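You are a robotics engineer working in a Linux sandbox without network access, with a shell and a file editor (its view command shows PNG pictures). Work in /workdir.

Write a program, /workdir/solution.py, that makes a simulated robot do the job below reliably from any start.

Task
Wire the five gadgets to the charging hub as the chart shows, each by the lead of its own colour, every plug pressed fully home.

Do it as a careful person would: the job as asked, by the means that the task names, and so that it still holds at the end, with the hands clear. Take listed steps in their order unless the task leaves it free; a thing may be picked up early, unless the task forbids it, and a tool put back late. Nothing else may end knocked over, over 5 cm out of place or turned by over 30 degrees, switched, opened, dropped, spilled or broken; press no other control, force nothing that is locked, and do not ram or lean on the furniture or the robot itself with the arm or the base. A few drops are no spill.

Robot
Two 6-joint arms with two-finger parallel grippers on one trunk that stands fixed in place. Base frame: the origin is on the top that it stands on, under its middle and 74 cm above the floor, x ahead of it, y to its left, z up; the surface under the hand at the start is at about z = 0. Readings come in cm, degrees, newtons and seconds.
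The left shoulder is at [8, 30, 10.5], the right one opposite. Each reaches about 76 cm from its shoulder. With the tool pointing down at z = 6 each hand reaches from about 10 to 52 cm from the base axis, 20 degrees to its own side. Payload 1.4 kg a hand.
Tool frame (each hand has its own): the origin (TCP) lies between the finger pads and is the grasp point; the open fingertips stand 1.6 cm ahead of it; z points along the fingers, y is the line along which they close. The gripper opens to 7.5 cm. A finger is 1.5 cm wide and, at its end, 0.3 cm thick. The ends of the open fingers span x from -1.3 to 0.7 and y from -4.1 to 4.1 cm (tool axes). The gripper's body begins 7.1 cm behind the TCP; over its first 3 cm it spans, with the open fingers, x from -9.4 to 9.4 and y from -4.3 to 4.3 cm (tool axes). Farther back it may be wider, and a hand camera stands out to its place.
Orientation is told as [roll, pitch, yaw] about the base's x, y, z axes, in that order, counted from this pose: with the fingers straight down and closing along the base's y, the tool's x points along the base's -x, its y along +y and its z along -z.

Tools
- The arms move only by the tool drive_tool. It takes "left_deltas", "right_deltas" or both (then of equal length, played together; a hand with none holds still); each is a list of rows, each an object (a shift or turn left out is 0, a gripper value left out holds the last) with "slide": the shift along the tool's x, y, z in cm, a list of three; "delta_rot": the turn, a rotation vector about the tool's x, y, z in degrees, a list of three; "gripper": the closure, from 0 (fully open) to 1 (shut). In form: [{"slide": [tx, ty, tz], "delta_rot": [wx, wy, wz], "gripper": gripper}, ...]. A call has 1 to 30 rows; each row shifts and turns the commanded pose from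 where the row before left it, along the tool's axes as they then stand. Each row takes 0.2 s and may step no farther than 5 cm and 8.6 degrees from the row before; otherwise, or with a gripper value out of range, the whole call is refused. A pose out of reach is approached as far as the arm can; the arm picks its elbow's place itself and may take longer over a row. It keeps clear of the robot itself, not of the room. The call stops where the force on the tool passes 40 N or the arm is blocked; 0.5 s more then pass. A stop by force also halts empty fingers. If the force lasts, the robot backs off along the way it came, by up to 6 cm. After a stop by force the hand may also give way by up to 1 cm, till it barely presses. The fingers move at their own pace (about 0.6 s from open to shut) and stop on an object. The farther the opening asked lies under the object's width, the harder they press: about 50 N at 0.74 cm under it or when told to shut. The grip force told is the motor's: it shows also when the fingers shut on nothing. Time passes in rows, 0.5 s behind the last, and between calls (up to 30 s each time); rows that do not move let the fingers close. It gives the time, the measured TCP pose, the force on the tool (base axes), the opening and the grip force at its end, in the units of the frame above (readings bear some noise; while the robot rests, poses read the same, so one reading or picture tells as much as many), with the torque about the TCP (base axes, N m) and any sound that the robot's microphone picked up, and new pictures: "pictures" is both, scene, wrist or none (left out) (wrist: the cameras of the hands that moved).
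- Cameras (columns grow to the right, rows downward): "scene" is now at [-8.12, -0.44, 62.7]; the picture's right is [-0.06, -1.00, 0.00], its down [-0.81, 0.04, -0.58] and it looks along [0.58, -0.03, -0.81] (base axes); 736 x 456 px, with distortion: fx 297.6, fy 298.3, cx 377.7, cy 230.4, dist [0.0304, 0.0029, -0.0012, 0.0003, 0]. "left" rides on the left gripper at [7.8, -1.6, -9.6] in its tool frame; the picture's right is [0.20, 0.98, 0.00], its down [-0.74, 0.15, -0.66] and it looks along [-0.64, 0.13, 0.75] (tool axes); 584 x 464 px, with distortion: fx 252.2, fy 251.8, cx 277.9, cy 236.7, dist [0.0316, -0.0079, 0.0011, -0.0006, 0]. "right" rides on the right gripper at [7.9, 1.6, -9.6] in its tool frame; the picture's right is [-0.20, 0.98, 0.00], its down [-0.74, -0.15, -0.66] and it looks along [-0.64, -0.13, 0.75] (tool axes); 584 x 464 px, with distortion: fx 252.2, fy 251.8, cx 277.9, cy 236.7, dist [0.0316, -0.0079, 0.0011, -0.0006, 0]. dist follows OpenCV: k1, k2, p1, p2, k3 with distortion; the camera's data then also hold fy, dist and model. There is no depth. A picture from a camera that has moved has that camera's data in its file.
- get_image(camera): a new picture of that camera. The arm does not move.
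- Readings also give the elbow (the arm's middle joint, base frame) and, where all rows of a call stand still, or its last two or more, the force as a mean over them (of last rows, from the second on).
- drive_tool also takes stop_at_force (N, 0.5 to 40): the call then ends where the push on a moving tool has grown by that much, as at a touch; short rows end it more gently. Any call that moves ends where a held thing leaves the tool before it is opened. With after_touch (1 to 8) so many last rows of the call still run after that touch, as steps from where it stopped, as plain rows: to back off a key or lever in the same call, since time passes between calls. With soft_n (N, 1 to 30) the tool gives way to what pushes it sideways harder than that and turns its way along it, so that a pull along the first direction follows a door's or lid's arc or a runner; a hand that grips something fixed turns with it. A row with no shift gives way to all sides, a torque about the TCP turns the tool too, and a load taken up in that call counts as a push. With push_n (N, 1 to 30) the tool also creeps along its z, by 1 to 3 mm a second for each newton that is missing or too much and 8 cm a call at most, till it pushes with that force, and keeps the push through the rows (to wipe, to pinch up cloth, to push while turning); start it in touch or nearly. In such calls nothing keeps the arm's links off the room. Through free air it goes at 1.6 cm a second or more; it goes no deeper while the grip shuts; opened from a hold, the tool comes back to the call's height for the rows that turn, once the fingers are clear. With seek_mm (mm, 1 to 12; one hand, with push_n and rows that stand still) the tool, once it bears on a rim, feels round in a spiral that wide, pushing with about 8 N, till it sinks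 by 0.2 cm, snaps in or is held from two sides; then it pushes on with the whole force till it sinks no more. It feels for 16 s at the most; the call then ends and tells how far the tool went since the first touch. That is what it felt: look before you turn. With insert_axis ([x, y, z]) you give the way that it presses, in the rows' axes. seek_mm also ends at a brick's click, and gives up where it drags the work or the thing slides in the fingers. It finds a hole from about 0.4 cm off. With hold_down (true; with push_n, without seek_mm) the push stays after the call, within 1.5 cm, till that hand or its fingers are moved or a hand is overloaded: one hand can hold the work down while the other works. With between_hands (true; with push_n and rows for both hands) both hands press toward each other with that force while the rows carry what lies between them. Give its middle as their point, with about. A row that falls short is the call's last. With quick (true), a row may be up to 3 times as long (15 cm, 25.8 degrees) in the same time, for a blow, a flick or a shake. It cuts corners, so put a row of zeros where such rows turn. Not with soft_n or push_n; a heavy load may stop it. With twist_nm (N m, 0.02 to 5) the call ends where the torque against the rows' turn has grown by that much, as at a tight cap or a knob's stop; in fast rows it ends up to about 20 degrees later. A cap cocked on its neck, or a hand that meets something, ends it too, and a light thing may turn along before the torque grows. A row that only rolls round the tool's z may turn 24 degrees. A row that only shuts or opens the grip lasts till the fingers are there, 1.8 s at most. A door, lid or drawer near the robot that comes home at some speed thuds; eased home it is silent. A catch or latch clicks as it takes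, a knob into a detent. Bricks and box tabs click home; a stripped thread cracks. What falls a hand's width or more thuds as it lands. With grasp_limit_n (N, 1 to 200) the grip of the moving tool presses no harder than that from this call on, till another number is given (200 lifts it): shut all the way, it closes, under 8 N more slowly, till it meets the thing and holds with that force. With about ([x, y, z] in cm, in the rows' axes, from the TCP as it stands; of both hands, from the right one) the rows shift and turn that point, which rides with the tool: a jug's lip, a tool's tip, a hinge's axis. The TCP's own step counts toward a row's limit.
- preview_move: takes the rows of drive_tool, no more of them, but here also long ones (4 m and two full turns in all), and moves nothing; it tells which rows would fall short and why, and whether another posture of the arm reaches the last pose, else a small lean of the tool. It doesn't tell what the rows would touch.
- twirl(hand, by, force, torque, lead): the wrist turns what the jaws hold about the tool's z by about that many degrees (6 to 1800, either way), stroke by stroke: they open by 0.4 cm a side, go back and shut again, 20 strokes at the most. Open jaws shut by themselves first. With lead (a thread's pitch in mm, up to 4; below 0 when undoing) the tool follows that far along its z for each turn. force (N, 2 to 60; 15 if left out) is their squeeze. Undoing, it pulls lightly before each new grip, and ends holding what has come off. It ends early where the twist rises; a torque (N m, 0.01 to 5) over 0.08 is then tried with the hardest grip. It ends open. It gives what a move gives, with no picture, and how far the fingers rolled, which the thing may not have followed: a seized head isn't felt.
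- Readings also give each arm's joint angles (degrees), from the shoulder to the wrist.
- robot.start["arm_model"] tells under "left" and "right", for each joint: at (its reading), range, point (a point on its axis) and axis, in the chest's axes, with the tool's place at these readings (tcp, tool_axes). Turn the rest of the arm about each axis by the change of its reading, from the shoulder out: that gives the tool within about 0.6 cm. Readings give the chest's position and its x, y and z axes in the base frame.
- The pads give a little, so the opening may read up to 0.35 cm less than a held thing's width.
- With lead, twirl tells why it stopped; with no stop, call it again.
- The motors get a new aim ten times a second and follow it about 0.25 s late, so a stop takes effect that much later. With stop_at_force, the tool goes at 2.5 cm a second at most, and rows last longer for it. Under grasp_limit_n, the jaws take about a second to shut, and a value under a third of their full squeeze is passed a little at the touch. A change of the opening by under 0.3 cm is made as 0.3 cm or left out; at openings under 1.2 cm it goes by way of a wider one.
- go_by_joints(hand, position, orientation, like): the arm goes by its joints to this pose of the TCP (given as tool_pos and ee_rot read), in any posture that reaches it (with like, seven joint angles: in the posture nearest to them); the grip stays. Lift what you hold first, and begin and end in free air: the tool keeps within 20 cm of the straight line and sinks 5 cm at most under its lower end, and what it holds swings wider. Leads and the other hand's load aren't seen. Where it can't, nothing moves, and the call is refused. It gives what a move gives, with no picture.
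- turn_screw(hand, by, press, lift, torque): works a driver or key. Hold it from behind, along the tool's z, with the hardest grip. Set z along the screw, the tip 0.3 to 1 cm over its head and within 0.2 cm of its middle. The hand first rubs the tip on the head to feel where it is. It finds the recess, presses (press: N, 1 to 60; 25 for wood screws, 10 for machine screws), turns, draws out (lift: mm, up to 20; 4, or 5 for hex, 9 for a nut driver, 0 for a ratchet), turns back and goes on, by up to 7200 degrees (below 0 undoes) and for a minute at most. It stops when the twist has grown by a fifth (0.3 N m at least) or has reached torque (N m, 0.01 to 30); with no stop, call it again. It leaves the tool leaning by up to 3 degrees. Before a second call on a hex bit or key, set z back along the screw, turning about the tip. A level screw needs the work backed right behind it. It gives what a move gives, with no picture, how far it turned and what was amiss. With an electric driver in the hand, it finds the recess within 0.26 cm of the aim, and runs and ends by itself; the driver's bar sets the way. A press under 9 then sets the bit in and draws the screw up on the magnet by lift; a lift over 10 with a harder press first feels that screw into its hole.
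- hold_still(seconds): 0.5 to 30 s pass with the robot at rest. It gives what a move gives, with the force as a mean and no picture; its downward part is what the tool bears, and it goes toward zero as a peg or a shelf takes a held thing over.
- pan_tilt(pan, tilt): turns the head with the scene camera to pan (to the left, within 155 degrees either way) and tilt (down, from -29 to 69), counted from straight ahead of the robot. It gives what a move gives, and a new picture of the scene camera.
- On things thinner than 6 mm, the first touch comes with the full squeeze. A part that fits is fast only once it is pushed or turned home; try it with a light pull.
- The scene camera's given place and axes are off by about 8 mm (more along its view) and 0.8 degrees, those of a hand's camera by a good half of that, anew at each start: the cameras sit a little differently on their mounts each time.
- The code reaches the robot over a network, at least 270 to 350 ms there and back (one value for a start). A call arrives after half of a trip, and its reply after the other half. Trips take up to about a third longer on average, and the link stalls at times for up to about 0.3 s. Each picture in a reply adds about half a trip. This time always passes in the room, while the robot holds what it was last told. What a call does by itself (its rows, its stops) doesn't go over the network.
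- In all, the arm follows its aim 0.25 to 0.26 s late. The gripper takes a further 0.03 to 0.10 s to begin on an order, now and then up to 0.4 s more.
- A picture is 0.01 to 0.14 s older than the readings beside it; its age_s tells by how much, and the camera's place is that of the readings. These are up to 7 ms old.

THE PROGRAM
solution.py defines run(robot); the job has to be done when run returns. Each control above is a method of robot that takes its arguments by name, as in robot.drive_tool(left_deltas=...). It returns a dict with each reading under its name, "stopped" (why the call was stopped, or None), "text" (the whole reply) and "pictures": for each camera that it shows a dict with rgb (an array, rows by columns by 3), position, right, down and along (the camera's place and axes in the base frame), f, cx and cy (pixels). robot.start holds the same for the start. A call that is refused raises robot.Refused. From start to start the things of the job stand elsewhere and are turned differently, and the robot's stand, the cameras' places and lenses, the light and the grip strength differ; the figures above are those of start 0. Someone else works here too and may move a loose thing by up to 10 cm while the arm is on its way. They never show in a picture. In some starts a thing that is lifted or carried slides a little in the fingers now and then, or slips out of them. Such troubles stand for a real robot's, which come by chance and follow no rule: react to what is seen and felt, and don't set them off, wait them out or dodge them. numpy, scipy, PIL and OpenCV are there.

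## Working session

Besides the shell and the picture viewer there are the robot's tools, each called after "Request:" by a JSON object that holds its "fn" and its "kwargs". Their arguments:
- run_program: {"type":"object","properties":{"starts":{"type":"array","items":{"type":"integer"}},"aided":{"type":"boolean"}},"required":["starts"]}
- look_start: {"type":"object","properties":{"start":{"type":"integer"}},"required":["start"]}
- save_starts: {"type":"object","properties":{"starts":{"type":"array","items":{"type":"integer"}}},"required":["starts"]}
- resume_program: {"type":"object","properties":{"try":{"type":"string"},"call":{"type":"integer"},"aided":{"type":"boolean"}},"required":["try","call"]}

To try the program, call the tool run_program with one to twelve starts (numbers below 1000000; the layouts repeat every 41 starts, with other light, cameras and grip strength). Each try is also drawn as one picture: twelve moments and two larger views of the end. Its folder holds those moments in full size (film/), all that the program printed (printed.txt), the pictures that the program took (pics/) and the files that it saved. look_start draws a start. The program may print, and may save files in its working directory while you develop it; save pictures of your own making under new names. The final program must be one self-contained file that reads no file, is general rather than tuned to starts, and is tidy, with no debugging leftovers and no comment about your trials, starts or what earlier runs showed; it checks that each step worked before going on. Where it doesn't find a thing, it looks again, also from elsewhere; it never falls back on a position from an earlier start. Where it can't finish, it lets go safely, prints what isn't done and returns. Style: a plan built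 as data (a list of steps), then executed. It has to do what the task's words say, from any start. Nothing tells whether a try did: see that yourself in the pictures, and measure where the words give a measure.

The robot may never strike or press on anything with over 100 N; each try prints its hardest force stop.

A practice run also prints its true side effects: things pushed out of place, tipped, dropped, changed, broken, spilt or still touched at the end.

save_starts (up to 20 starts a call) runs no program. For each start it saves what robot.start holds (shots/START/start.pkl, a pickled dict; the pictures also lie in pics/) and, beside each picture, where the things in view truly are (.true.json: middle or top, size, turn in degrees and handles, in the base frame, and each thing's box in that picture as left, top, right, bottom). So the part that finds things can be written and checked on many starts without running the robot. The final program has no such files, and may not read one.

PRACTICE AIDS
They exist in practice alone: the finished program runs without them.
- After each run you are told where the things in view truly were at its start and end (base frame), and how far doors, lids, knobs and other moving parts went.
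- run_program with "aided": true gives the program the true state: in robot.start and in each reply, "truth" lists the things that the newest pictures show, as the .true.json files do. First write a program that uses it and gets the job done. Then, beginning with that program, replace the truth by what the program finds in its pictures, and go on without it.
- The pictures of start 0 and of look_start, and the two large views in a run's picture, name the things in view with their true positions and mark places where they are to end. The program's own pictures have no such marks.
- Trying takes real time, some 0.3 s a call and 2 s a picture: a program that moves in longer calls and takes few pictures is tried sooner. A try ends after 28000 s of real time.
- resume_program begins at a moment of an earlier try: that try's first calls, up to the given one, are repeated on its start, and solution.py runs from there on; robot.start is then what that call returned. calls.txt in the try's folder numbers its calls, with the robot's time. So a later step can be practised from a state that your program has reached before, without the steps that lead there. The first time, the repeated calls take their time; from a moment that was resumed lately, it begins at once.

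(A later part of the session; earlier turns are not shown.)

```bash
cd /workdir && sed -n 1,340p parts/p8a_leads.py
```

```text
# ---------------------------------------------------------------- seeing the leads

ENDS = ("hub", "gadget")
CROWDED = 0.35


def other_end(end):
    return ENDS[end == ENDS[0]]


def plug_shape(colour, end):
    return PLUGS["wide" if end == "hub" else GADGETS[colour].socket]


def plugs_in(station):
    return [station.socket(*plug)[2] + block(-4.0, 0, 2.0, -0.7, 0.7) for plug in station.plugged]


def fixed_solids(station, colour=None):
    """The hub, the gadgets and the plugs that are in.  Feet before which a plug of this colour shows are left out."""
    things = [("white", HUB, station.hub), *((name, GADGETS[name], pose) for name, pose in station.gadgets.items())]
    return [np.maximum(body_hull(body, pose), [-np.inf, -np.inf, 1.6 if colour and name in unlike(colour) else 0])
            for name, body, pose in things] + plugs_in(station)


def free_plugs(station, colour, scene):
    """The poses of a lead's loose plugs in a head view, by their ends."""
    view, hidden, shares = scene
    ends = [end for end in ENDS if (colour, end) not in station.plugged]
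    if not ends:
        return {}
    found = find_plugs(view, shares, colour, plug_shape(colour, ends[-1]), hidden | covered(view, fixed_solids(station, colour), 1),
                       (0, rail_x(station.hub)), (station.hub[1] - 52, station.wall), 0.2, 8)
    note("  plugs", colour, [(s.pose.round(1).tolist(), round(float(s.quality), 2), round(float(s.breadth), 2)) for s in found])  #DEV
    anchors = [station.socket(colour, end)[2] for end in ENDS if end not in ends]
    found = [sighting for sighting in found if sighting.quality > 0.35 and sighting.middle[1] < station.wall - 1
             and all(distance(sighting.middle, anchor) < GADGETS[colour].cord + 8 for anchor in anchors)][:len(ends)]
    if station.second_look and station.second_look[0] == colour:
        _, seemed, closer = station.second_look
        found = [replace(s, pose=closer) if distance(s.middle, seemed) < 1.3 else s for s in found]
    found.sort(key=lambda sighting: -sighting.breadth)
    if len(found) < len(ends):
        ends = ends[::-1] if found and found[0].breadth < 1.5 else ends
    if colour in station.identified:
        known_end, place = station.identified[colour]
        if any(distance(sighting.pose, place) < 1.5 and end != known_end for sighting, end in zip(found, ends)):
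            ends = ends[::-1]
    return {end: sighting.pose for end, sighting in zip(ends, found)}


def unlike(colour):
    """The colours that cannot be taken for this one: the rim of a blue thing on wood looks white."""
    return set(TINTS) - ({"blue", "white"} if colour in ("blue", "white") else {colour})


def clutter(station, colour, poses, wider=1.0):
    """How much of other things, or of the robot, shows round a plug of this colour at each of these poses."""
    view, hidden, shares = station.scene
    things = np.max([hidden.astype(np.float32), *(shares[name + " cord"] for name in TINTS if name != colour)], 0)
    beside = np.array([(x - BY_HANDLE, y, 0.3) for x in np.arange(-2.2 * wider, 2.3 * wider, 0.55)
                       for y in np.arange(-1.8 * wider, 1.9 * wider, 0.45)])
    return ramp(view.sample(np.array([placed(beside, pose) for pose in poses]), things, outside=1).max(-1), 0.3, 0.7)


def crowding(station, colour, pose, back, breadth):
    """How much lies where the fingers would come down to take a plug or a cord this far behind a pose."""
    view, _, shares = station.scene
    things = covered(view, fixed_solids(station), 1)
    tips = covered(view, [placed(block(0, 1, 0.8, 0.3, 0.7), place) for name in GADGETS if name != colour
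                          for place in station.loose[name].values()])

    def most(colours, ys):
        grid = plane_grid(placed(np.array([-back, 0, 0.3]), pose), along(pose[2]), along(pose[2] + 90),
                          np.linspace(-1.0, 0.8, 7), np.r_[ys, -ys])
        return np.sort(view.sample(grid, np.max([tips, *(shares[name] for name in colours)], 0) * ~things), None)[-2]

    return max(0.6 * most([name + " cord" for name in unlike(colour)], np.linspace(0, breadth / 2 + 0.7, 6)),
               most(TINTS, breadth / 2 + np.array([0.65, 0.85])))


def cord_map(station, colour):
    """How plainly each pixel of the head view shows this cord; where something may hide it, it counts a little."""
    view, hidden, shares = station.scene
    crossed = np.max([shares[name + " cord"] for name in unlike(colour)], 0)
    cord = np.maximum(shares[colour + " cord"], 0.3 * crossed)
    cord[hidden | covered(view, fixed_solids(station, colour), 1)] = 0.3
    cord[covered(view, [placed(block(-2.7, 1, 2.0, 0, 1), pose) for pose in station.loose[colour].values()])] = 0
    return cord


def trace_cord(view, cord, length, starts, finish=None):
    """The likeliest course of a cord from one of these poses, toward its other end if that is known.

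    Gives a pose for every cm of its length, and whether the cord shows there.
    """
    turns = np.arange(-36, 37, 9)
    courses, scores = np.array([[[*start, 1.0]] for start in starts]), np.zeros(len(starts))
    for left in range(length)[::-1]:
        last = courses[:, -1, None]
        angles = np.radians(last[..., 2] + turns / 2)
        places = last[..., :2] + np.stack([np.cos(angles), np.sin(angles)], -1)
        shown = view.sample(np.dstack([places, np.full(angles.shape, 0.2)]), cord)
        retraced = (abs(places[:, :, None] - courses[:, None, :-4, :2]).max(-1) < 0.6).any(-1)
        steps = np.dstack([places, last[..., 2] + turns, shown]).reshape(-1, 4)
        totals = (scores[:, None] + ramp(shown, 0.1, 0.7) * (1 - 0.8 * retraced) - 0.3 * (turns / 36) ** 2).ravel()
        ranks = totals if finish is None else totals - np.maximum(np.hypot(*(steps[:, :2] - finish[:2]).T) - left - 2, 0)
        order = np.argsort(-ranks)
        firsts = np.unique(np.round(steps[order, :3] / [0.4, 0.4, 15]), axis=0, return_index=True)[1]
        keep = order[np.sort(firsts)[:250]]
        courses, scores = np.concatenate([courses[keep // len(turns)], steps[keep, None]], 1), totals[keep]
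    return courses[0, :, :3], courses[0, :, 3] > 0.35


def cord_end(station, colour, end):
    """The pose at which the cord seems to leave a plug, lying or plugged in, or None if the plug does not show."""
    if (colour, end) in station.plugged:
        _, pose, socket = station.socket(colour, end)
        view = station.scene[0]
        return np.r_[view.on_level(view.project(socket - 3.6 * along(pose[2])), 0.2)[0, :2], pose[2] + 180]
    pose = station.loose[colour].get(end)
    return None if pose is None else pose - 3.2 * along(pose[2]) + [0, 0, 180]


def trace_lead(station, colour, end="gadget"):
    """The course of a lead from this end to the other, and where it shows.  Without a plug, any stretch of it will do."""
    view, cord, length = station.scene[0], cord_map(station, colour), GADGETS[colour].cord
    start, finish = (cord_end(station, colour, name) for name in (end, other_end(end)))
    if start is not None:
        return trace_cord(view, cord, length, [start], finish)
    if finish is None:
        grid = plane_grid(0.2 * UP, along(0), along(90), np.arange(4, station.hub[0] - 5, 0.25),
                          np.arange(station.hub[1] - 42, station.wall - 2, 0.25))
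        above = view.sample(grid, cord)
        thin = cv2.blur(above, (5, 5)) - cv2.blur(above, (21, 21))
        seed = grid.reshape(-1, 3)[thin.argmax(), :2]
        course, shown = trace_cord(view, cord, length, [(*seed, heading) for heading in range(0, 360, 15)])
        finish = course[np.cumsum(shown - 0.5).argmax()] + [0, 0, 180]
    course, shown = trace_cord(view, cord, length, [finish])
    return course[::-1] + [0, 0, 180], shown[::-1]


def anchored_strand(station, colour, end):
    """The stretch of a lead next to the plug that is in at this end."""
    return trace_lead(station, colour, end)[0][:GADGETS[colour].cord // 3]


def is_draped(station, colour):
    """Whether a good part of a lead lies on or behind the hub or the gadgets."""
    view, course = station.scene[0], trace_lead(station, colour)[0]
    behind = view.sample(course[None] * [1, 1, 0], covered(view, fixed_solids(station)).astype(np.float32))
    return behind.sum() > 9


def is_arched(station, colour):
    """Whether a lead arches over the router.  Only on that white top can a cord be made out."""
    view = station.scene[0]
    top = view.rgb[covered(view, [placed(top_of(GADGETS["white"].solids[0]) * [0.85, 0.85, 1], station.gadgets["white"])])]
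    if colour == "white" or not len(top):
        return False
    tinged = tint_share(top / (np.median(top, 0) + 1), np.divide(TINTS[colour], TINTS["white"])) > 0.2
    if tinged.any(): note("arched", colour, tinged.sum())  #DEV
    return tinged.sum() > 8 and is_draped(station, colour)


def is_crossed(station, colour):
    """Whether another lead lies over or under this one."""
    def line(name):
        plugs = [pose - back * along(pose[2]) for pose in station.loose[name].values() for back in (0, 1, 2)]
        return np.vstack([trace_lead(station, name)[0], *plugs])[:, :2]

    others = np.vstack([line(name) for name in GADGETS if name != colour])
    return np.linalg.norm(line(colour)[:, None] - others, axis=2).min() < 0.75


def lies_under(station, colour, end, pose):
    """Whether the strand from the plug that is in passes over the loose one.  Taken with it, it would drag the gadget along."""
    if (colour, other_end(end)) not in station.plugged:
        return False
    return min(distance(place, pose - BY_HANDLE * along(pose[2])) for place in anchored_strand(station, colour, other_end(end))) < 1.9


def is_empty(station, colour, end):
    """Whether a socket is in plain view and no cord comes out of it."""
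    view, hidden, shares = station.scene
    _, pose, socket = station.socket(colour, end)
    grid = plane_grid(socket, along(pose[2] + 90), along(pose[2]), np.linspace(-0.8, 0.8, 9), np.linspace(-4.5, -3, 4))
    cord = np.maximum(shares[colour + " cord"], hidden | covered(view, station.standing_before(pose)))
    return (end == "hub" or colour in station.measured) and view.sample(grid, cord).max(1).mean() < 0.45


def survey_plugs(station):
    station.survey()
    if not station.all_home:
        station.plugged = [plug for plug in station.plugged if not is_empty(station, *plug)]
    station.loose = {colour: free_plugs(station, colour, station.scene) for colour in GADGETS}


# ---------------------------------------------------------------- taking plugs and cords

PLUG_TILT = 42
HOVER = 6.5
CARRY = 3.5
STAND_OFF = 6.5
LOOK_RISE = 5.5  # from this far above its socket, the face shows below the fingers
BY_HANDLE = 1.35  # how far behind the front of its handle a plug is taken
CORD_OPENING = 2.0
CORD_GRIP = 0.26  # fingers that shut fully would sink a cord into their pads, where it is not felt and may cling
CORD_TILTS = (0, 20, PLUG_TILT)  # upright fingers have most of their pads on a cord


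def plug_hold(heading=0, tilt=PLUG_TILT, lean=0, back=BY_HANDLE):
    """The tool's pose in a lying plug's frame, with the fingertips on the table on either side of it."""
    axes = rx(lean) @ aim(heading, tilt)
    return -back * along(0) - 0.75 * along(heading) + 0.012 * abs(lean) * UP - axes @ FINGER_HEEL, axes


def facing(socket, heading, held, gap, across=0.0, rise=0.0):
    """The tool's pose that holds the front of a plug's handle this far before a socket."""
    axes = rz(heading) @ held[1].T
    return socket + rz(heading) @ [-gap, across, rise] - axes @ held[0], axes


def held_as_planned(shape, tilt=PLUG_TILT):
    place, axes = plug_hold(0, tilt)
    return (shape.height / 2 * UP - place) @ axes, axes.T


def viewpoint(arm, socket, heading, held):
    """A pose before a socket with the plug's nose down, so that the hand's camera sees it against the table."""
    far = ramp(distance(socket, arm_base(arm.hand)), 54, 59)
    position, axes = facing(socket, heading, (held[0], held[1] @ ry(-18)), STAND_OFF, 0, 0.5)
    return position + 4 * far * along(bearing(arm_base(arm.hand) - socket)), axes


def can_take(arm, pose, hold, room, slack=0):
    return arm.reaches([tool_at(pose + [0, 0, twist], hold, rise) for twist in {-slack, slack} for rise in (0, HOVER)],
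                       room, 0.2, 3.0)


def arms_for_socket(station, colour, end):
    _, pose, socket = station.socket(colour, end)
    held = held_as_planned(plug_shape(colour, end))
    poses = [facing(socket, pose[2], held, gap, 0, rise) for gap, rise in ((0.5, 0), (STAND_OFF, 0), (STAND_OFF, LOOK_RISE))]
    return [arm for arm in sorted(station.arms, key=lambda arm: distance(arm_base(arm.hand), socket))
            if arm.reaches(poses + [viewpoint(arm, socket, pose[2], held)], station.room(), -0.3, 2.0)]


def look_closely(station, arm, colour, shape, pose):
    """Checks with the hand's camera that a plug still lies there, and gives its pose more exactly."""
    view, hidden = arm.look()
    middle = placed(np.array([-BY_HANDLE, 0, 0]), pose)
    shares = colour_shares(view, middle, 14)
    found = find_plugs(view, shares, colour, shape, hidden | covered(view, fixed_solids(station, colour)),
                       (middle[0] - 4.5, middle[0] + 4.5), (middle[1] - 4.5, middle[1] + 4.5), 0.1, 3)
    note("close look", pose, [(np.round(s.pose - pose, 2).tolist(), round(float(s.quality), 2), round(float(s.breadth), 2)) for s in found])  #DEV
    twins = [place for place in station.loose[colour].values() if distance(place, pose) > 0.5]
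    found = [sighting.toward(pose[2]) for sighting in found if all(distance(sighting.pose, place) > 1.5 for place in twins)
             and sighting.quality > (0.3 if distance(sighting.middle, middle) < 1.5 else 0.7)]
    for sighting in found:
        if distance(sighting.middle, middle) < 1.5 and abs(wrap(sighting.pose[2] - pose[2])) < 25:
            # The hand's slanting view is sure across its line of sight; along it, the head's steep one is better.
            sight_line = along(bearing(middle - view.position))
            return sighting.pose - 0.75 * np.clip((sighting.pose - pose) @ sight_line, -0.8, 0.8) * sight_line
    if found and not station.second_look:
        station.second_look = colour, middle, min(found, key=lambda sighting: distance(sighting.middle, middle)).pose
        raise Trouble(f"the {colour} plug lies otherwise than it seemed")
    handle = covered(view, [placed(plug_solids(shape)[0], pose)]) & ~hidden
    note("  colour there", handle.sum(), shares[colour][handle].mean() if handle.any() else None)  #DEV
    if handle.sum() > 50 and shares[colour][handle].mean() < 0.2:
        raise Trouble(f"the {colour} plug is no longer where it was")
    return pose


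def was_missed(station, colour, pose):
    return any(name == colour and distance(place, pose) < 0.8 for name, place in station.misses)


def pinch(arm, pose, hold, width, grip=0.0):
    """Feels for the table with the fingertips on either side of something so wide and closes them."""
    arm.settle(*tool_at(pose, hold, 1.6), within=0.12, step=2.0)
    if arm.pose[0][2] > tool_at(pose, hold, 2.4)[0][2]:
        raise Trouble("something holds the hand up")
    for depth in (0.35, 0.7, 1.05):
        arm.move(*tool_at(pose, hold, -depth), push=(0 * UP, FINGER_HEEL), step=0.7)
        if arm.pose[0][2] > tool_at(pose, hold, 0.27 - depth)[0][2]:
            break
    if abs(hold[1][2, 1]) > 0.05:  # a leaning hand stands on one finger and has to sink as it closes
        arm.move(*tool_at(pose, hold, -depth - 0.25), push=(0 * UP, FINGER_HEEL), opening=width + 0.4, still=3)
    arm.station.second_look = None
    note("down", arm.pose[0] - tool_at(pose, hold)[0], arm.force)  #DEV
    arm.shut(grip)
    note("width", arm.opening, width)  #DEV


def take_plug(station, arm, colour, end, pose, hold):
    """Looks at a lying plug from close by and grips it.  Gives False if it stands on edge between the fingers."""
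    shape, other = plug_shape(colour, end), other_end(end)
    arm.travel(arm.model.joints(*tool_at(pose, hold, HOVER)), station.room(), opening=shape.width + 1.5, look=True)
    seen = look_closely(station, arm, colour, shape, pose)
    station.misses.append((colour, pose))
    pinch(arm, seen, hold, shape.width)
    misfit = {name: arm.opening + 0.1 - plug_shape(colour, name).width for name in ENDS}
    if abs(misfit[other]) < 0.12 and (colour, other) not in station.plugged:
        station.misses.pop()
        station.identified[colour] = other, pose
        raise Trouble(f"this is the {colour} plug for the {other}")
    if arm.opening < 0.6 or misfit[end] > 0.2:
        raise Trouble(f"the fingers have not closed on the {colour} plug alone")
    station.misses.pop()
    return misfit[end] > -0.2


def look_at_cord(station, arm, colour, spot):
    """Where the hand's camera finds the cord that the head saw at this spot, and how high: one in the air seems farther off."""
    view, hidden = arm.look()
    cord = np.where(hidden, np.float32(0.3), ramp(colour_shares(view, spot, 14)[colour], 0.1, 0.6))
    seemed = np.r_[spot[:2], 0.2]
    toward_head = (station.scene[0].position - seemed) / station.scene[0].position[2]
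    heights, asides, slants = np.array(list(itertools.product(np.arange(0, 6, 0.2), np.arange(-1, 1.05, 0.1), (0, 0.2, -0.2)))).T
    places = seemed + np.outer(heights, toward_head) + np.outer(asides, along(spot[2] + 90))
    ways = along(spot[2]) + np.outer(slants, along(spot[2] + 90))
    shown = view.sample(places[:, None] + np.linspace(-0.8, 0.8, 9)[:, None] * ways[:, None], cord).mean(1)
    best = np.argmax(shown - 0.05 * heights - 0.2 * abs(asides))
    note("cord", places[best] - seemed, round(asides[best], 2), slants[best], round(float(shown[best]), 2), round(float(shown[30:33].max()), 2))  #DEV
    return np.r_[places[best, :2], spot[2]], heights[best]


def take_cord(station, arm, colour, spot, hold):
    arm.travel(arm.model.joints(*tool_at(spot, hold, HOVER)), station.room(), opening=CORD_OPENING, look=True)
    station.misses.append((colour, spot))
    seen, height = look_at_cord(station, arm, colour, spot)
    hold = hold[0] + (height > 2) * (height - 0.4) * UP, hold[1]
    pinch(arm, seen, hold, 0.4, CORD_GRIP)
    arm.move(*tool_at(seen, hold, 1.0), step=1.0)
    note("cord held", arm.opening, station.reply[arm.hand + "_gripper_force"])  #DEV
    if not arm.squeezes or arm.opening > 0.5:
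        raise Trouble(f"the fingers have not closed on the {colour} cord alone")
    station.misses.pop()
```

```bash
cd /workdir && sed -n 341,662p parts/p8a_leads.py
```

```text
def is_free(station, colour, spot):
    return crowding(station, colour, spot, 0, 0.6) < CROWDED and not was_missed(station, colour, spot)


def grips(station, pose, back, leans=(0,), tilts=(PLUG_TILT, 20, 0)):
    """The arms and holds with which a plug or a cord can be taken, the handiest first."""
    room = station.room(grow=0.4, floor=-5)
    for lean, tilt, heading, arm in itertools.product(leans, tilts, (0, 180), station.arms):
        hold = plug_hold(heading, tilt, lean, back)
        if can_take(arm, pose, hold, room, 3):
            yield arm, hold


def set_down(arm, pose, hold, opening):
    arm.move(*tool_at(pose, hold, 0.2), step=1.0)
    arm.open(opening)
    arm.move(*tool_at(pose, hold, HOVER), step=2.0)


def carry_plug(station, arm, goal):
    position, axes = arm.pose
    lifted = position + max(CARRY + 1.7 - position[2], 0) * UP, axes
    path = arm.level_route(lifted, goal, station.room(), arm.opening, (0, 4))
    if path is None:
        raise Trouble(f"the {arm.hand} arm has no low way for the plug")
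    arm.follow((arm.straight(lifted) or []) + path, step=2.5, look=True)


# ---------------------------------------------------------------- laying a whole lead out anew
# A lead is a springy hairpin.  Lifted by its bend it comes free of the others and hangs in its own shape.

# How far the bend has gone back and how high it is while a lead is laid, in lengths of the hairpin.
LAYING = ((0, 1.12), (0.35, 0.88), (0.7, 0.52), (0.92, 0.12), (1, 0.03))
HAIRPIN_GAP = 4.4


def riding(pose, frame, goals):
    """Where a pose gets to if it rides along with a frame that goes to these poses."""
    x, y, _ = (pose - frame) @ rz(frame[2])
    cosine, sine = np.cos(np.radians(goals[..., 2])), np.sin(np.radians(goals[..., 2]))
    return goals + np.stack([x * cosine - y * sine, x * sine + y * cosine, 0 * sine + pose[2] - frame[2]], -1)


def hairpin(station, colour):
    """The free spots on a lead's bend, the poses of its plugs when it is at ease, and the frame between these."""
    course, shown = trace_lead(station, colour)
    plugs = station.loose[colour]
    turning = (course[6:, 2] - course[:-6, 2]) * shown[3:-3]
    off_middle = abs(np.arange(len(turning)) - len(turning) // 2) * len(plugs) / 2
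    k = np.argmax(abs(turning) - 6 * off_middle ** 2)
    if abs(turning[k]) < 50:
        return [], None, None
    bend = np.r_[course[k + 3, :2], wrap(course[k + 3, 2] + 90 * np.sign(turning[k]))]
    if len(plugs) < 2 or abs(distance(*plugs.values()) - HAIRPIN_GAP) > 1.2 or abs(wrap(np.subtract(*plugs.values())[2])) > 25:
        plugs = {end: bend + rz(bend[2]) @ [GADGETS[colour].cord / 2 + 2, side * HAIRPIN_GAP / 2, 0] for end, side in zip(ENDS, (1, -1))}
    middle = np.mean(list(plugs.values()), 0)
    spots = [np.r_[course[n, :2], course[n - 1:n + 2, 2].mean()] for n in k + 3 + np.array([0, 1, -1, 2, -2]) if shown[n]]
    return [spot for spot in spots if is_free(station, colour, spot)], plugs, np.r_[middle[:2], bearing(middle - bend)]


def way_to_socket(station, colour, end, poses):
    """How far forward, and how far outward from its other strand, a plug has to go from these poses to its socket."""
    x, y = (station.socket(colour, end)[2][:2] - [STAND_OFF, 0] - poses[..., :2]).T
    cosine, sine = np.cos(np.radians(poses[..., 2])), np.sin(np.radians(poses[..., 2]))
    return x * cosine + y * sine, (y * cosine - x * sine) * (1 if end == "hub" else -1)


def would_kink(station, colour, end, pose):
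    """Whether the first plug of a lead would be pushed back along its own cord or drawn across the other strand."""
    forward, outward = way_to_socket(station, colour, end, pose)
    return outward < (7 if -forward > 0.45 * GADGETS[colour].cord else -5)


def in_the_lane(station, colour, end, poses):
    """How far the second plug lies in the way of the first one's cord, which would come to lie over it."""
    x, y = abs(station.socket(colour, end)[2] - poses).T[:2]
    return np.maximum(9 - y, 0) * ramp(x, 18, 12)


def lies_well(station, colour, end):
    """Whether a loose lead can be plugged in as it lies, with this end first."""
    plugs = station.loose[colour]
    if len(plugs) < len(ENDS) or any(crowding(station, colour, pose, BY_HANDLE, 2.0) > CROWDED for pose in plugs.values()):
        return False
    second = plugs[other_end(end)]
    return in_the_lane(station, colour, end, second) < 5 and (station.on_top == colour or (
        any(grips(station, second, BY_HANDLE)) and not would_kink(station, colour, end, plugs[end]) and not is_crossed(station, colour)))


def hanging_path(arm, hold, stops):
    """The joint path of a hand that holds a cord, through stops (x, y, heading, height).  Up high it may lean outward."""
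    path = []
    for a, b in zip(stops, stops[1:]):
        for stop in np.linspace(a, b, int(np.linalg.norm((b - a) / [2, 2, 6, 2])) + 2)[1:]:
            position, axes = tool_at(stop, hold, stop[3])
            spot = stop[[0, 1, 3]]
            leans = (turn(-lean * along(bearing(spot - arm_base(arm.hand)) + 90)) for lean in np.arange(0, min(6 + 3 * spot[2], 60), 3))
            joints = (arm.model.joints(spot + lean @ (position - spot), lean @ axes) for lean in leans)
            path.append(next((q for q in joints if q is not None), None))
            if path[-1] is None or len(path) > 1 and abs(path[-1] - path[-2]).max() > 30:
                return None
    return path


def lay_out_goals(station, colour, end, plugs, frame, spot):
    """Poses for a hairpin's frame with both plugs on bare table and the first one near its socket, the best first."""
    socket = station.socket(colour, end)[2]
    goals = np.array(list(itertools.product(np.arange(station.hub[0] - 11, 16, -2.5), socket[1] + np.arange(-15, 31, 2.5),
                                            np.arange(-30, 121, 15))))
    first, second, bend = (riding(pose, frame, goals) for pose in (plugs[end], plugs[other_end(end)], spot))
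    forward, outward = way_to_socket(station, colour, end, first)
    cost = (0.12 * np.hypot(forward, outward) + 0.15 * np.maximum(-forward, 0) + 0.5 * np.maximum(3 - 0.3 * forward - outward, 0)
            + 0.02 * abs(wrap(first[:, 2])) + 0.1 * np.maximum(station.hub[0] - 16 - goals[:, 0], 0)
            + 0.05 * np.hypot(*way_to_socket(station, colour, other_end(end), second))
            + 0.3 * np.maximum(station.hub[1] - 48 - bend[:, 1], 0) + 0.3 * np.maximum(13 - bend[:, 0], 0)
            + 4 * clutter(station, colour, bend) + 0.6 * in_the_lane(station, colour, end, second))
    for poses in (first, second):
        cost += 6 * clutter(station, colour, poses) + 3 * clutter(station, colour, poses, 1.6)
    middles = np.c_[(goals[:, :2] + bend[:, :2]) / 2, np.zeros((len(goals), 2))]
    roomy = (Room.gaps(middles, [TRUNK, *ARM_BASES]).min(1) > 4) & (np.maximum(first, second)[:, 1] < station.wall - 6)
    order = [k for k in np.argsort(cost) if roomy[k]]
    return zip(cost[order], goals[order], first[order], second[order], bend[order])


def plan_lay_out(station, colour, end):
    """The arm, the hold, the spot on the bend, the path and the bend's last pose for laying a lead out.  Or None."""
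    spots, plugs, frame = hairpin(station, colour)
    room, height = station.room(floor=-5), LAYING[0][1] * (GADGETS[colour].cord / 2 + 2)
    takers = {name: arms_for_socket(station, colour, name) for name in ENDS}

    def takeable(name, pose):
        return any(can_take(arm, pose, plug_hold(), room, 12) for arm in takers[name])

    best, lowest = None, 28
    for tilt, (rank, spot) in itertools.product(CORD_TILTS, enumerate(spots)):
        handicap = 0.12 * tilt + 0.7 * rank
        lifts = [(arm, hold, hanging_path(arm, hold, [np.r_[spot, 0], np.r_[spot, height]]))
                 for arm, hold in (grips(station, spot, 0, tilts=(tilt,)) if handicap + 3 < lowest else ())]
        lifts = [(arm, hold, path) for arm, hold, path in lifts if arm.is_clear(path, room, 0.2, CORD_OPENING)]
        for cost, goal, first, second, bend in lay_out_goals(station, colour, end, plugs, frame, spot) if lifts else ():
            if handicap + cost > lowest:
                break
            usable = [lift for lift in lifts if can_take(lift[0], bend, lift[1], room)]
            if not usable or not takeable(end, first):
                continue
            cost += handicap + 4 * (not takeable(other_end(end), second))
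            bend[2] = spot[2] + wrap(bend[2] - spot[2])
            stroke = (distance(goal, bend) + 2.5) * along(goal[2])
            stops = [np.r_[spot, height], *(np.r_[bend + (1 - back) * stroke, rise * height / LAYING[0][1]] for back, rise in LAYING)]
            for arm, hold, lift in usable if cost < lowest else ():
                path = hanging_path(arm, hold, stops)
                if arm.is_clear(path, room, 0.2, CORD_OPENING):
                    best, lowest = (arm, hold, spot, lift + path, bend), cost
                    station.predicted = {end: first, other_end(end): second}, cost  #DEV
                    break
    return best


def lay_out(station, colour, end):
    """Lifts a lead by its bend and lays it on top of the others, with this end handy to its socket.  Gives False if no arm can."""
    plan = plan_lay_out(station, colour, end)
    if plan:
        arm, hold, spot, path, bend = plan
        note("LAY", colour, end, spot, arm.hand, round(float(tilt_of(hold[1]))), *station.predicted)  #DEV
        take_cord(station, arm, colour, spot, hold)
        arm.follow(path, step=1.5)
        set_down(arm, bend, hold, CORD_OPENING)
        station.on_top = colour
    return bool(plan)


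# ---------------------------------------------------------------- shifting one plug

TRAIL = 12.0  # a cord this far behind its plug hardly follows when the plug is shifted


def relay_goals(station, colour, end, pose, headings, stretch):
    """Poses at which a plug may be laid down, the best first: on the way to its socket, or with the cord drawn out.

    Each comes with the angle through which the trailing cord would like to turn the plug.
    """
    socket, other = station.socket(colour, end)[2], other_end(end)
    goals = np.array(list(itertools.product(np.arange(station.hub[0] - 12, 11, -3), pose[1] + np.arange(-36, 37, 3), headings)))
    goals = goals[goals[:, 1] > station.hub[1] - 44]
    drawn = goals - pose + TRAIL * along(pose[2])
    strains = wrap(bearing(drawn.T) - goals[:, 2])
    cost = (0.6 * np.hypot(*(goals - pose).T[:2]) + 0.4 * np.hypot(*(goals - socket).T[:2]) + 0.05 * abs(goals[:, 2])
            + 0.001 * strains ** 2 + 0.5 * np.maximum(TRAIL - np.hypot(*drawn.T[:2]), 0) + 30 * clutter(station, colour, goals))
    if (colour, other) in station.plugged:
        away = goals - station.socket(colour, other)[2]
        spare = 0.9 * GADGETS[colour].cord - np.hypot(*away.T[:2])
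        cost += 3 * np.maximum(-spare, 0) + 4 * np.maximum(spare + 7 - 0.9 * GADGETS[colour].cord, 0)
        cost += stretch * (2 * abs(spare) + 0.2 * abs(wrap(goals[:, 2] - bearing(away.T))))
    elif other in station.loose[colour]:
        cost += 4 * np.maximum(6 - np.hypot(*(goals - station.loose[colour][other]).T[:2]), 0)
    order = np.argsort(cost)[:1500]
    return zip(goals[order], strains[order])


def plan_relay(station, colour, end, pose, holds, stretch=False, part_way=False):
    """A way to lay a plug where an arm that reaches its socket can take it from behind, or just part of the way round.  Or None."""
    room, takers = station.room(floor=-5), arms_for_socket(station, colour, end)
    headings = pose[2] - np.sign(pose[2]) * np.array([55, 70, 85]) if part_way else np.arange(-105, 106, 15)
    for goal, strain in relay_goals(station, colour, end, pose, headings, stretch) if holds else ():
        behind = goal - 5 * along(goal[2])
        if part_way or any(can_take(arm, goal + [0, 0, 0.55 * strain], plug_hold(), room, 8 + 0.25 * abs(strain)) for arm in takers):
            for arm, hold in holds:
                if can_take(arm, goal, hold, room) and can_take(arm, behind, hold, room):
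                    if arm.level_route(tool_at(pose, hold, CARRY), tool_at(behind, hold, 2), room, 2.0, (0,)):
                        return arm, hold, behind, goal
    return None


def lay_down(station, colour, end, arm, hold, behind, goal):
    """Carries a gripped plug to its goal, coming from behind so that the lead lies straight."""
    carry_plug(station, arm, tool_at(behind, hold, 2))
    arm.move(*tool_at(goal, hold, 1.2), step=1.5)
    set_down(arm, goal, hold, plug_shape(colour, end).width + 1.8)


def relay(station, colour, end, pose, leans, part_way=False):
    """Lays a plug down anew, clear of other things and pointing toward the sockets.  Gives False if no arm can."""
    holds = list(itertools.islice(grips(station, pose, BY_HANDLE, leans), 8))
    plan = plan_relay(station, colour, end, pose, holds, part_way=part_way)
    if plan:
        note("RELAY", colour, end, pose, plan[3], plan[0].hand, plan[1][0], plan[1][1][:, 2])  #DEV
        take_plug(station, plan[0], colour, end, pose, plan[1])
        lay_down(station, colour, end, *plan)
    return bool(plan)


def pulls(station, colour, end, pose, spot):
    """Shifts of a spot on the cord that would bring the plug at this pose into the open, the best first."""
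    shifts = np.array([length * along(heading) for length in (6, 10, 14) for heading in range(0, 360, 20)])
    if (colour, other_end(end)) in station.plugged:
        anchor = station.socket(colour, other_end(end))[2]
        slack = max(0.95 * GADGETS[colour].cord - distance(spot, pose), distance(spot, anchor))
        shifts = shifts[np.hypot(*(spot + shifts - anchor).T[:2]) < slack]
    places = pose + shifts
    cost = (np.maximum(abs(places[:, 0] - station.hub[0] + 18) - 4, 0) + 0.25 * abs(places[:, 1] - station.socket(colour, end)[2][1])
            + 1.5 * np.maximum(shifts @ along(spot[2]) + 3, 0) + 10 * clutter(station, colour, places))
    return shifts[np.argsort(cost)][:8]


def draw_cord(station, colour, end, pose, spots):
    """Draws the part of a lead at this pose into the open by one of these spots on its cord.  Gives False if no arm can."""
    room = station.room(floor=-5)
    for spot in (spot for spot in spots if is_free(station, colour, spot)):
        holds = list(grips(station, spot, 0, tilts=CORD_TILTS))
        for shift, (arm, hold) in itertools.product(pulls(station, colour, end, pose, spot) if holds else (), holds):
            path = arm.straight(tool_at(spot + shift, hold, 1.2), tool_at(spot, hold, 1.2))
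            if arm.is_clear(path, room, 0.2, 1.0) and can_take(arm, spot + shift, hold, room):
                note("TUG", colour, end, pose, spot, shift, arm.hand, hold[1][:, 2])  #DEV
                take_cord(station, arm, colour, spot, hold)
                arm.follow(path, step=1.0)
                set_down(arm, spot + shift, hold, CORD_OPENING)
                return True
    return False


def tug(station, colour, end):
    """Draws a plug that cannot be seen or gripped into the open by its cord.  Gives False if no arm can."""
    course, shown = trace_lead(station, colour, end)
    course += [0, 0, 180]
    pose = station.loose[colour].get(end, course[0] + 3.2 * along(course[0, 2]))
    if (colour, other_end(end)) in station.plugged:  # a pull on that strand would drag what it is plugged into
        anchored = anchored_strand(station, colour, other_end(end))
        shown &= np.linalg.norm(course[:, None, :2] - anchored[:, :2], axis=2).min(1) > 1.5
    return draw_cord(station, colour, end, pose, course[2:-5][shown[2:-5]][:20])


def clear_way(station, boxes):
    """Draws a loose lead out of these boxes on the table.  Gives False if there is none that can be."""
    for colour in GADGETS:
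        for end, pose in station.loose[colour].items():
            course, shown = trace_lead(station, colour, end)
            lead = np.vstack([pose, pose - 2 * along(pose[2]), course[shown] + [0, 0, 180]])
            gaps = Room.gaps(np.c_[lead[:, :2], np.zeros((len(lead), 2))], boxes).min(1)
            worst = np.argmax(gaps < 0.4)
            if gaps[worst] < 0.4 and draw_cord(station, colour, end, lead[worst], lead[max(worst, 4):][:20]):
                return True
    return False


def draw_off(station, colour):
    """Lifts a plug round the thing that its lead is caught on and lays the lead along the table.  Gives False if no arm can."""
    room = station.room(floor=-5)
    for end, pose in station.loose[colour].items():
        course = trace_lead(station, colour, end)[0]
        snag, far_end = course[course[:, 0].argmax()], course[-1]
        halfway, wide = (pose + far_end + 2 * snag) / 4, 8 * along(bearing(course[0] - far_end))
        side = np.sign(far_end[1] - snag[1])
        holds = list(grips(station, pose, BY_HANDLE))
        for top, ahead, back, heading, (arm, hold) in itertools.product((42, 32), (14, 8, 20), (20, 24), (pose[2], 85 * side), holds):
            goal = np.array([station.hub[0] - back, far_end[1] + side * ahead, 85 * side])
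            stops = [np.r_[pose, 0], np.r_[pose, 12]] + [
                np.r_[min(x, rail_x(station.hub)), y, heading, share * top]
                for (x, y, _), share in ((halfway + wide, 0.6), (snag, 0.72), (halfway - wide, 1))]
            if can_take(arm, goal, hold, room):
                path = hanging_path(arm, hold, [*stops, np.r_[goal - 16 * along(goal[2]), top], np.r_[goal, CARRY]])
                if arm.is_clear(path, room, 0.2, 2.0):
                    note("DRAW OFF", colour, end, pose, snag, far_end, goal, arm.hand, top, hold[1][:, 2])  #DEV
                    take_plug(station, arm, colour, end, pose, hold)
                    arm.follow(path, step=1.0)
                    set_down(arm, goal, hold, plug_shape(colour, end).width + 1.5)
                    return True
    return False


def is_begun(station, colour):
    return any((colour, end) in station.plugged for end in ENDS)


def free_leads(station):
    """Draws off the leads that are caught round the hub or a gadget."""
    for colour in GADGETS:
        for _ in range(3):
            if is_begun(station, colour) or not is_draped(station, colour) or is_arched(station, colour) or not draw_off(station, colour):
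                break
            survey_plugs(station)
```

```bash
cd /workdir && cat parts/p8b_plugs.py parts/p9_run.py
```

```text
# ---------------------------------------------------------------- plugging in

FIRM_TILT = 55  # a flatter hand presses harder for the same load on the wrist
FEEL = 2.5
WRIST_LAG = 27.0  # the robot takes an arm for blocked when a joint lags much more than this
SEARCH = ((0, 0), (0, 0), (0, -0.3), (0, 0.3), (0.3, 0), (-0.3, 0), (0, -0.6), (0, 0.6), (0, 0))


class Fitting:
    """A plug in the hand before its socket."""

    def __init__(self, station, arm, colour, end, tilt):
        self.station, self.arm, self.colour = station, arm, colour
        self.shape = plug_shape(colour, end)
        self.body, self.pose, self.socket = station.socket(colour, end)
        self.heading = self.pose[2]
        self.held = held_as_planned(self.shape, tilt)
        self.bias = np.zeros(2)  # by how much the tip comes to rest beside its aim
        self.snaps_before = station.snaps

    @property
    def plug(self):
        position, axes = self.arm.pose
        return position + axes @ self.held[0], axes @ self.held[1]

    @property
    def tip(self):
        """Where the metal tip is from the socket's mouth: inward, to the left and up."""
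        place, axes = self.plug
        return (place + self.shape.tip * axes[:, 0] - self.socket) @ rz(self.heading)

    @property
    def snapped(self):
        return self.station.snaps > self.snaps_before

    @property
    def gives_way(self):
        """Whether the tip has gone deeper than the socket is, so that the gadget must be sliding."""
        return self.tip[0] > self.shape.tip + 1.2

    @property
    def lookout(self):
        return self.tool(self.shape.tip - STAND_OFF, (0, LOOK_RISE))

    def tool(self, depth, offset=(0, 0)):
        return facing(self.socket, self.heading, self.held, self.shape.tip - depth, *offset)

    def command(self, depth, offset, force):
        """The joint command that puts the tip there and pushes straight inward with this force."""
        q = self.arm.model.joints(*self.tool(depth, offset - self.bias))
        if q is None:
            raise Trouble(f"the {self.arm.hand} arm cannot reach the socket")
        return q + self.arm.middle_lead + self.arm.model.lead_for_force(q, force * along(self.heading), self.held[0])

    def check_grip(self):
        if abs(self.arm.opening + 0.1 - self.shape.width) > 0.25:
            raise Trouble(f"the {self.colour} plug has slipped")

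    def allow_for_droop(self, droop):
        """Takes it that the tip hangs so much lower than the handle's rear, as far as a flatter hand can make up for it."""
        place, axes = self.held
        pitch = np.clip(np.degrees(droop / (self.shape.length + self.shape.tip)), 0, max(FIRM_TILT - tilt_of(axes.T), 0))
        self.held = place + self.shape.length * axes @ (ry(pitch)[:, 0] - along(0)), axes @ ry(pitch)

    def see_plug(self):
        """Finds the handle's rear between the fingers.  If it is high, the cord had lifted it while the nose lay on the table."""
        self.check_grip()
        view, _ = self.arm.look()
        shift, fit = find_held(view, colour_shares(view, self.socket - [10, 0, 0], 12), self.colour, self.shape, self.plug)
        if fit > 0.35:
            self.held = self.held[0] + self.held[1][:, 1:] @ shift, self.held[1]
            self.allow_for_droop(shift[1] - 0.3)

    def see_socket(self, within):
        """Corrects the socket's place by the lettering round it; False if that is not seen so near its supposed place."""
        view, hidden = self.arm.look()
        place, axes = self.plug
        plugs = [place + block(-3.6, 0, self.shape.width, -0.6, 0.6) @ axes.T, *plugs_in(self.station)]
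        shift, fit = find_face(view, hidden | covered(view, plugs, 1), self.body, self.pose)
        note("face", shift, round(float(fit), 2), self.tip)  #DEV
        if fit < 0.45 or np.hypot(*shift[1:]) > within:
            return False
        self.pose, self.socket = self.pose + shift * [1, 1, 0], self.socket + shift * [1, 1, 0]
        self.socket[2] = SOCKET_HEIGHT + shift[2]
        return True

    def touch(self):
        """Sets the tip on the face just above the socket, which tells how deep the plug sits in the fingers."""
        self.arm.move(*self.tool(-1.5), step=1.5, look=True)
        self.see_socket(0.5)
        self.arm.move(*self.tool(-0.4, (0, 0.45)), step=0.8)
        self.arm.drive([self.command(0, np.array([0, 0.45]), FEEL)], step=0.5)
        for _ in range(3):
            if self.arm.exerted(along(self.heading), self.held[0]) > 0.6 * FEEL:
                break
            self.arm.drive([self.command(self.tip[0] + 0.2, np.array([0, 0.45]), FEEL)], step=0.5)
        self.arm.drive([self.command(self.tip[0], np.array([0, 0.55]), FEEL)], step=0.5, look=True)
        self.see_socket(0.4)
        note("touch", self.tip, self.arm.force)  #DEV
        if abs(self.tip[0]) > 1.3:
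            raise Trouble(f"the {self.colour} plug does not meet the {self.body.name} where it should")
        self.held = self.held[0] - self.tip[0] * self.held[1][:, 0], self.held[1]

    def find_mouth(self):
        """Rubs the tip over the face in shrinking circles till it sinks in or no longer follows the circles' centre."""
        last_aim, last_tip = np.zeros(2), np.full(2, np.inf)
        for centre in np.array(SEARCH, float):
            circles = [centre + radius * along(60 * k)[:2] for k, radius in enumerate(np.linspace(0.9, 0.25, 24))]
            self.arm.drive([self.command(0, offset, FEEL) for offset in (*circles, centre)], step=0)
            note("spiral", centre, self.bias, self.tip, self.arm.force)  #DEV
            caught = distance(centre - self.bias, last_aim) > 0.25 and distance(self.tip[1:], last_tip) < 0.08
            if self.tip[0] > 0.1 or caught:
                return
            last_aim, last_tip = centre - self.bias, self.tip[1:]
            self.bias += 0.8 * (self.tip[1:] - centre)

    def straighten(self, leeway):
        """A tip that enters the mouth only with the handle held high droops: the hand turns about it till the plug is level."""
        if self.tip[2] > leeway + 0.15:
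            self.allow_for_droop(self.tip[2] - leeway)
            self.arm.drive([self.command(self.tip[0], self.tip[1:], FEEL)], step=0.6)
            note("straightened", tilt_of(self.held[1].T), self.tip)  #DEV

    def press(self):
        """Presses harder and harder, with a wiggle against jamming, till the plug snaps home."""
        per_newton = abs(self.arm.model.lead_for_force(self.arm.q, along(self.heading), self.held[0])).max()
        hardest = min((WRIST_LAG - 1) / per_newton, 28)
        centre, last = 0.5 * self.tip[1:], FEEL
        for force in (11, 17, hardest, hardest):
            depth = self.tip[0] + 0.02 * (force - last) + 0.1
            self.arm.drive([self.command(depth, centre + 0.5 * along(60 * k)[:2], min(last + 1.5 * k, force))
                            for k in range(12)] + [self.command(depth, centre, force)], step=0)
            note("press", round(force, 1), self.tip, self.arm.force, self.snapped)  #DEV
            last = force
            if self.snapped or self.gives_way:
                break
        self.arm.drive([self.command(self.tip[0] - 0.025 * last, centre, FEEL)], step=2.0)
        note("eased", self.tip, self.arm.force)  #DEV

    def regrip(self, tilt):
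        """Takes a plug that sticks in its socket anew, with more of the fingers on it."""
        depth, offset = self.tip[0], self.tip[1:]
        self.arm.drive([self.command(depth, offset + self.bias, 0)], opening=self.shape.width + 0.8, still=2)
        axes = aim(0, tilt)
        self.held = (np.array([1.75, 0, 0.9]) + axes @ FINGER_HEEL) @ axes, axes.T
        self.arm.settle(*self.tool(depth, offset), within=0.12, step=1.0)
        self.arm.shut()
        self.check_grip()

    def seat(self):
        """Presses the plug home.  One that sticks is taken anew: steeply if it has to be levelled, else with a flatter hand."""
        self.straighten(0.2)
        self.press()
        for _ in range(2):
            if self.snapped or self.gives_way or self.tip[0] < 0.2:
                break
            self.regrip(PLUG_TILT if self.tip[2] > 0.25 else FIRM_TILT)
            self.straighten(-0.15)
            self.press()

    def withdraw(self):
        """Wiggles the plug out and backs off.  Gives False if it stays stuck."""
        for force in (-8, -14, -20) if self.tip[0] > 0.2 else (0,):
            centre, depth = self.tip[1:], self.tip[0]
            self.arm.drive([self.command(depth - 0.1 * k, centre + 0.4 * along(60 * k)[:2], force * k / 8) for k in range(1, 9)], step=0)
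            note("pulled", force, self.tip, self.arm.force)  #DEV
            if self.tip[0] < -0.5 or not force:
                self.arm.move(*self.tool(-STAND_OFF), step=1.5)
                return True
        return False

    def release(self):
        self.arm.drive([self.command(self.tip[0], self.tip[1:] + self.bias, 0)], opening=self.shape.width + 1.2, still=3)
        position, axes = self.arm.pose
        lifted = position + 3 * UP - 0.5 * along(self.heading), axes
        self.arm.follow(self.arm.straight(lifted) + self.arm.straight((position + 7 * UP - 4 * along(self.heading), axes), lifted),
                        step=1.5)


def insert(station, arm, colour, end):
    fitting = Fitting(station, arm, colour, end, tilt_of(arm.pose[1]))
    carry_plug(station, arm, fitting.lookout)
    if not fitting.see_socket(1.4):
        raise Trouble(f"the {fitting.body.name} is no longer where it was")
    arm.move(*viewpoint(arm, fitting.socket, fitting.heading, fitting.held), step=2.0, look=True)
    fitting.see_plug()
    with contextlib.suppress(Trouble):
        fitting.touch()
        fitting.find_mouth()
        fitting.seat()
    if not fitting.snapped:
        if fitting.withdraw():
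            raise Trouble(f"the {colour} plug does not go into the {fitting.body.name}")
        station.stuck.append((colour, end))
    station.plugged.append((colour, end))
    fitting.release()


def press_again(station, arm, colour, end):
    """Takes a plug in its socket once more and presses it.  If it is not there, it has to be plugged in anew."""
    fitting = Fitting(station, arm, colour, end, PLUG_TILT)
    arm.travel(arm.model.joints(*fitting.lookout), station.room(), opening=fitting.shape.width + 1.2, look=True)
    if not fitting.see_socket(1.4):
        raise Trouble(f"the {fitting.body.name} is no longer where it was")
    for rise in (2.5, -0.3):
        arm.settle(*fitting.tool(fitting.shape.tip - 0.2, (0, rise)), within=0.12, step=1.5)
    fitting.held = fitting.held[0] + 0.3 * fitting.held[1][:, 2], fitting.held[1]
    arm.shut()
    note("AGAIN", colour, end, arm.opening)  #DEV
    if arm.opening < 0.8:
        station.plugged.remove((colour, end))
    else:
        with contextlib.suppress(Trouble):
            fitting.press()
    fitting.release()


def is_blocked(station, colour, end, pose):
    return pose is None or was_missed(station, colour, pose) or lies_under(station, colour, end, pose)


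def make_handy(station, colour, end, pose):
    """Shifts a plug toward where it can be taken from behind, by the gentlest means at hand.  Gives False if there is none."""
    if is_blocked(station, colour, end, pose):
        return tug(station, colour, end)
    return (relay(station, colour, end, pose, (0, 9, -9))
            or abs(pose[2]) > 100 and relay(station, colour, end, pose, (0, 9, -9), part_way=True)
            or tug(station, colour, end) or relay(station, colour, end, pose, (17, -17)))


def make_ready(station, colour, end):
    """Looks round and, if this socket is out of place or out of reach, stands its gadget or all of them against the rail."""
    survey_plugs(station)
    for colours in ([colour], GADGETS):
        slot = slots(station)[colour]
        moved = astray(station, {colour: slot}) and not stands_at(station, colour, slot, 1.5)
        if moved or not arms_for_socket(station, colour, end):
            with contextlib.suppress(Trouble):
                stand_gadgets(station, colours)
            station.let_go()
            survey_plugs(station)


def connect(station, colour, end):
    """Plugs one end of a lead into its socket; if need be, the plug is first laid where it can be taken from behind."""
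    lay_outs = 0 if is_begun(station, colour) or is_arched(station, colour) else 2
    for _ in range(6):
        make_ready(station, colour, end)
        pose, arms = station.loose[colour].get(end), arms_for_socket(station, colour, end)
        if not arms:
            raise Trouble(f"no arm gets at the {end}'s socket for the {colour} lead")
        arms = [arm for arm in arms if pose is not None and can_take(arm, pose, plug_hold(), station.room(floor=-5), 4)]
        handy = arms and not is_blocked(station, colour, end, pose)
        if pose is not None and lay_outs: note("STATE", colour, pose, bool(handy), round(float(crowding(station, colour, pose, BY_HANDLE, 2.0)), 2), would_kink(station, colour, end, pose), is_crossed(station, colour), station.loose[colour].get(other_end(end)))  #DEV
        if lay_outs and not (handy and lies_well(station, colour, end)) and lay_out(station, colour, end):
            lay_outs -= 1
            continue
        if not handy and make_handy(station, colour, end, pose):
            continue
        if not arms:
            raise Trouble(f"no hand can get at the {colour} plug for the {end}")
        note("TAKE", colour, end, pose, arms[0].hand)  #DEV
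        if take_plug(station, arms[0], colour, end, pose, plug_hold()):
            return insert(station, arms[0], colour, end)
        station.on_top = None
        plan = plan_relay(station, colour, end, pose, [(arms[0], plug_hold())], stretch=True)
        if lay_outs or not plan:
            station.misses.append((colour, pose))
            station.let_go()
        else:
            note("STRETCH", plan[3])  #DEV
            lay_down(station, colour, end, *plan)
    raise Trouble(f"the {colour} plug does not lie as it should")


def connect_arched(station):
    """Plugs in the leads that arch over a gadget as they lie.  Once it is down, the arch would roll the plug onto its edge."""
    for colour in GADGETS:
        if not is_begun(station, colour) and is_arched(station, colour):
            stand_gadgets(station, [colour])
            connect(station, colour, "gadget")


def check_plugs(station):
    """Feels for the plugs whose sockets look empty and, while a snap is missing, for the others: first for those that stuck."""
    survey_plugs(station)
    for plug in sorted(station.plugged[::-1], key=lambda plug: plug not in station.stuck):
        for arm in arms_for_socket(station, *plug)[:1 + (plug in station.stuck)]:
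            if plug in station.plugged and (is_empty(station, *plug) or not station.all_home):
                try:
                    press_again(station, arm, *plug)
                except Trouble:
                    station.let_go()
                survey_plugs(station)
    if not station.all_home:
        raise Trouble("a plug has not been heard to snap home")


# ---------------------------------------------------------------- the plan

@dataclass(frozen=True)
class Step:
    title: str
    action: object
    arguments: tuple = ()


PREPARATION = [Step("fold the arms out of the way", Station.fold_arms),
               Step("find the hub", Station.find_hub),
               Step("read the chart", Station.read_chart),
               Step("calibrate the arms", Station.calibrate),
               Step("find the gadgets and the leads", survey_plugs)]
TIDYING = [Step("draw the leads off the gadgets", free_leads),
           Step("plug in the leads that arch over a gadget", connect_arched),
           Step("stand the gadgets against the rail", stand_gadgets)]
CLOSING = [Step("check that every plug is home", check_plugs),
           Step("take the hands clear", survey_plugs)]
ROUNDS = 3
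TRIES = 4


def wiring_plan(station):
    """The plugging steps that are still to do: first for a lead that is begun, then for those nearest to the sockets.

    The gadget's plug lies on the sockets' side of its hairpin.  Taking it first opens the hairpin; the other would flip it over.
    """
    def rank(colour):
        return not is_begun(station, colour), -max((pose[0] for pose in station.loose[colour].values()), default=0)

    return [Step(f"plug the {colour} lead into {target}", connect, (colour, end)) for colour in sorted(GADGETS, key=rank)
            for end, target in (("gadget", f"the {GADGETS[colour].name}"), ("hub", f"port {station.ports[colour]}"))
            if (colour, end) not in station.plugged]


def works(station, step):
    """Runs a step.  After trouble the hands let go and it is tried again."""
    for _ in range(TRIES):
        try:
            note("STEP", step.title)  #DEV
            step.action(station, *step.arguments)
            return True
        except Trouble as trouble:
            print(f"Could not {step.title}: {trouble}.")
            note("TROUBLE", trouble)  #DEV
            station.let_go()
    return False


def wire(station):
    """Runs the wiring plan, which is put in order anew after every step, and again for what is left.  Gives what stays undone."""
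    for _ in range(ROUNDS):
        put_off = []
        for step in TIDYING:
            works(station, step)
        while plan := [step for step in wiring_plan(station) if step not in put_off]:
            if works(station, plan[0]):
                put_off = [step for step in put_off if step.arguments[0] != plan[0].arguments[0]]
            else:
                put_off.append(plan[0])
        undone = [step for step in CLOSING if not works(station, step)] + wiring_plan(station)
        if not undone:
            break
    return undone


def run(robot):
    station = Station(robot)
    if all(works(station, step) for step in PREPARATION):
        undone = [step.title for step in wire(station)]
    else:
        undone = ["wire the gadgets"]
    print("Not done: " + "; ".join(undone) if undone else "All five gadgets are wired to the hub.")
```

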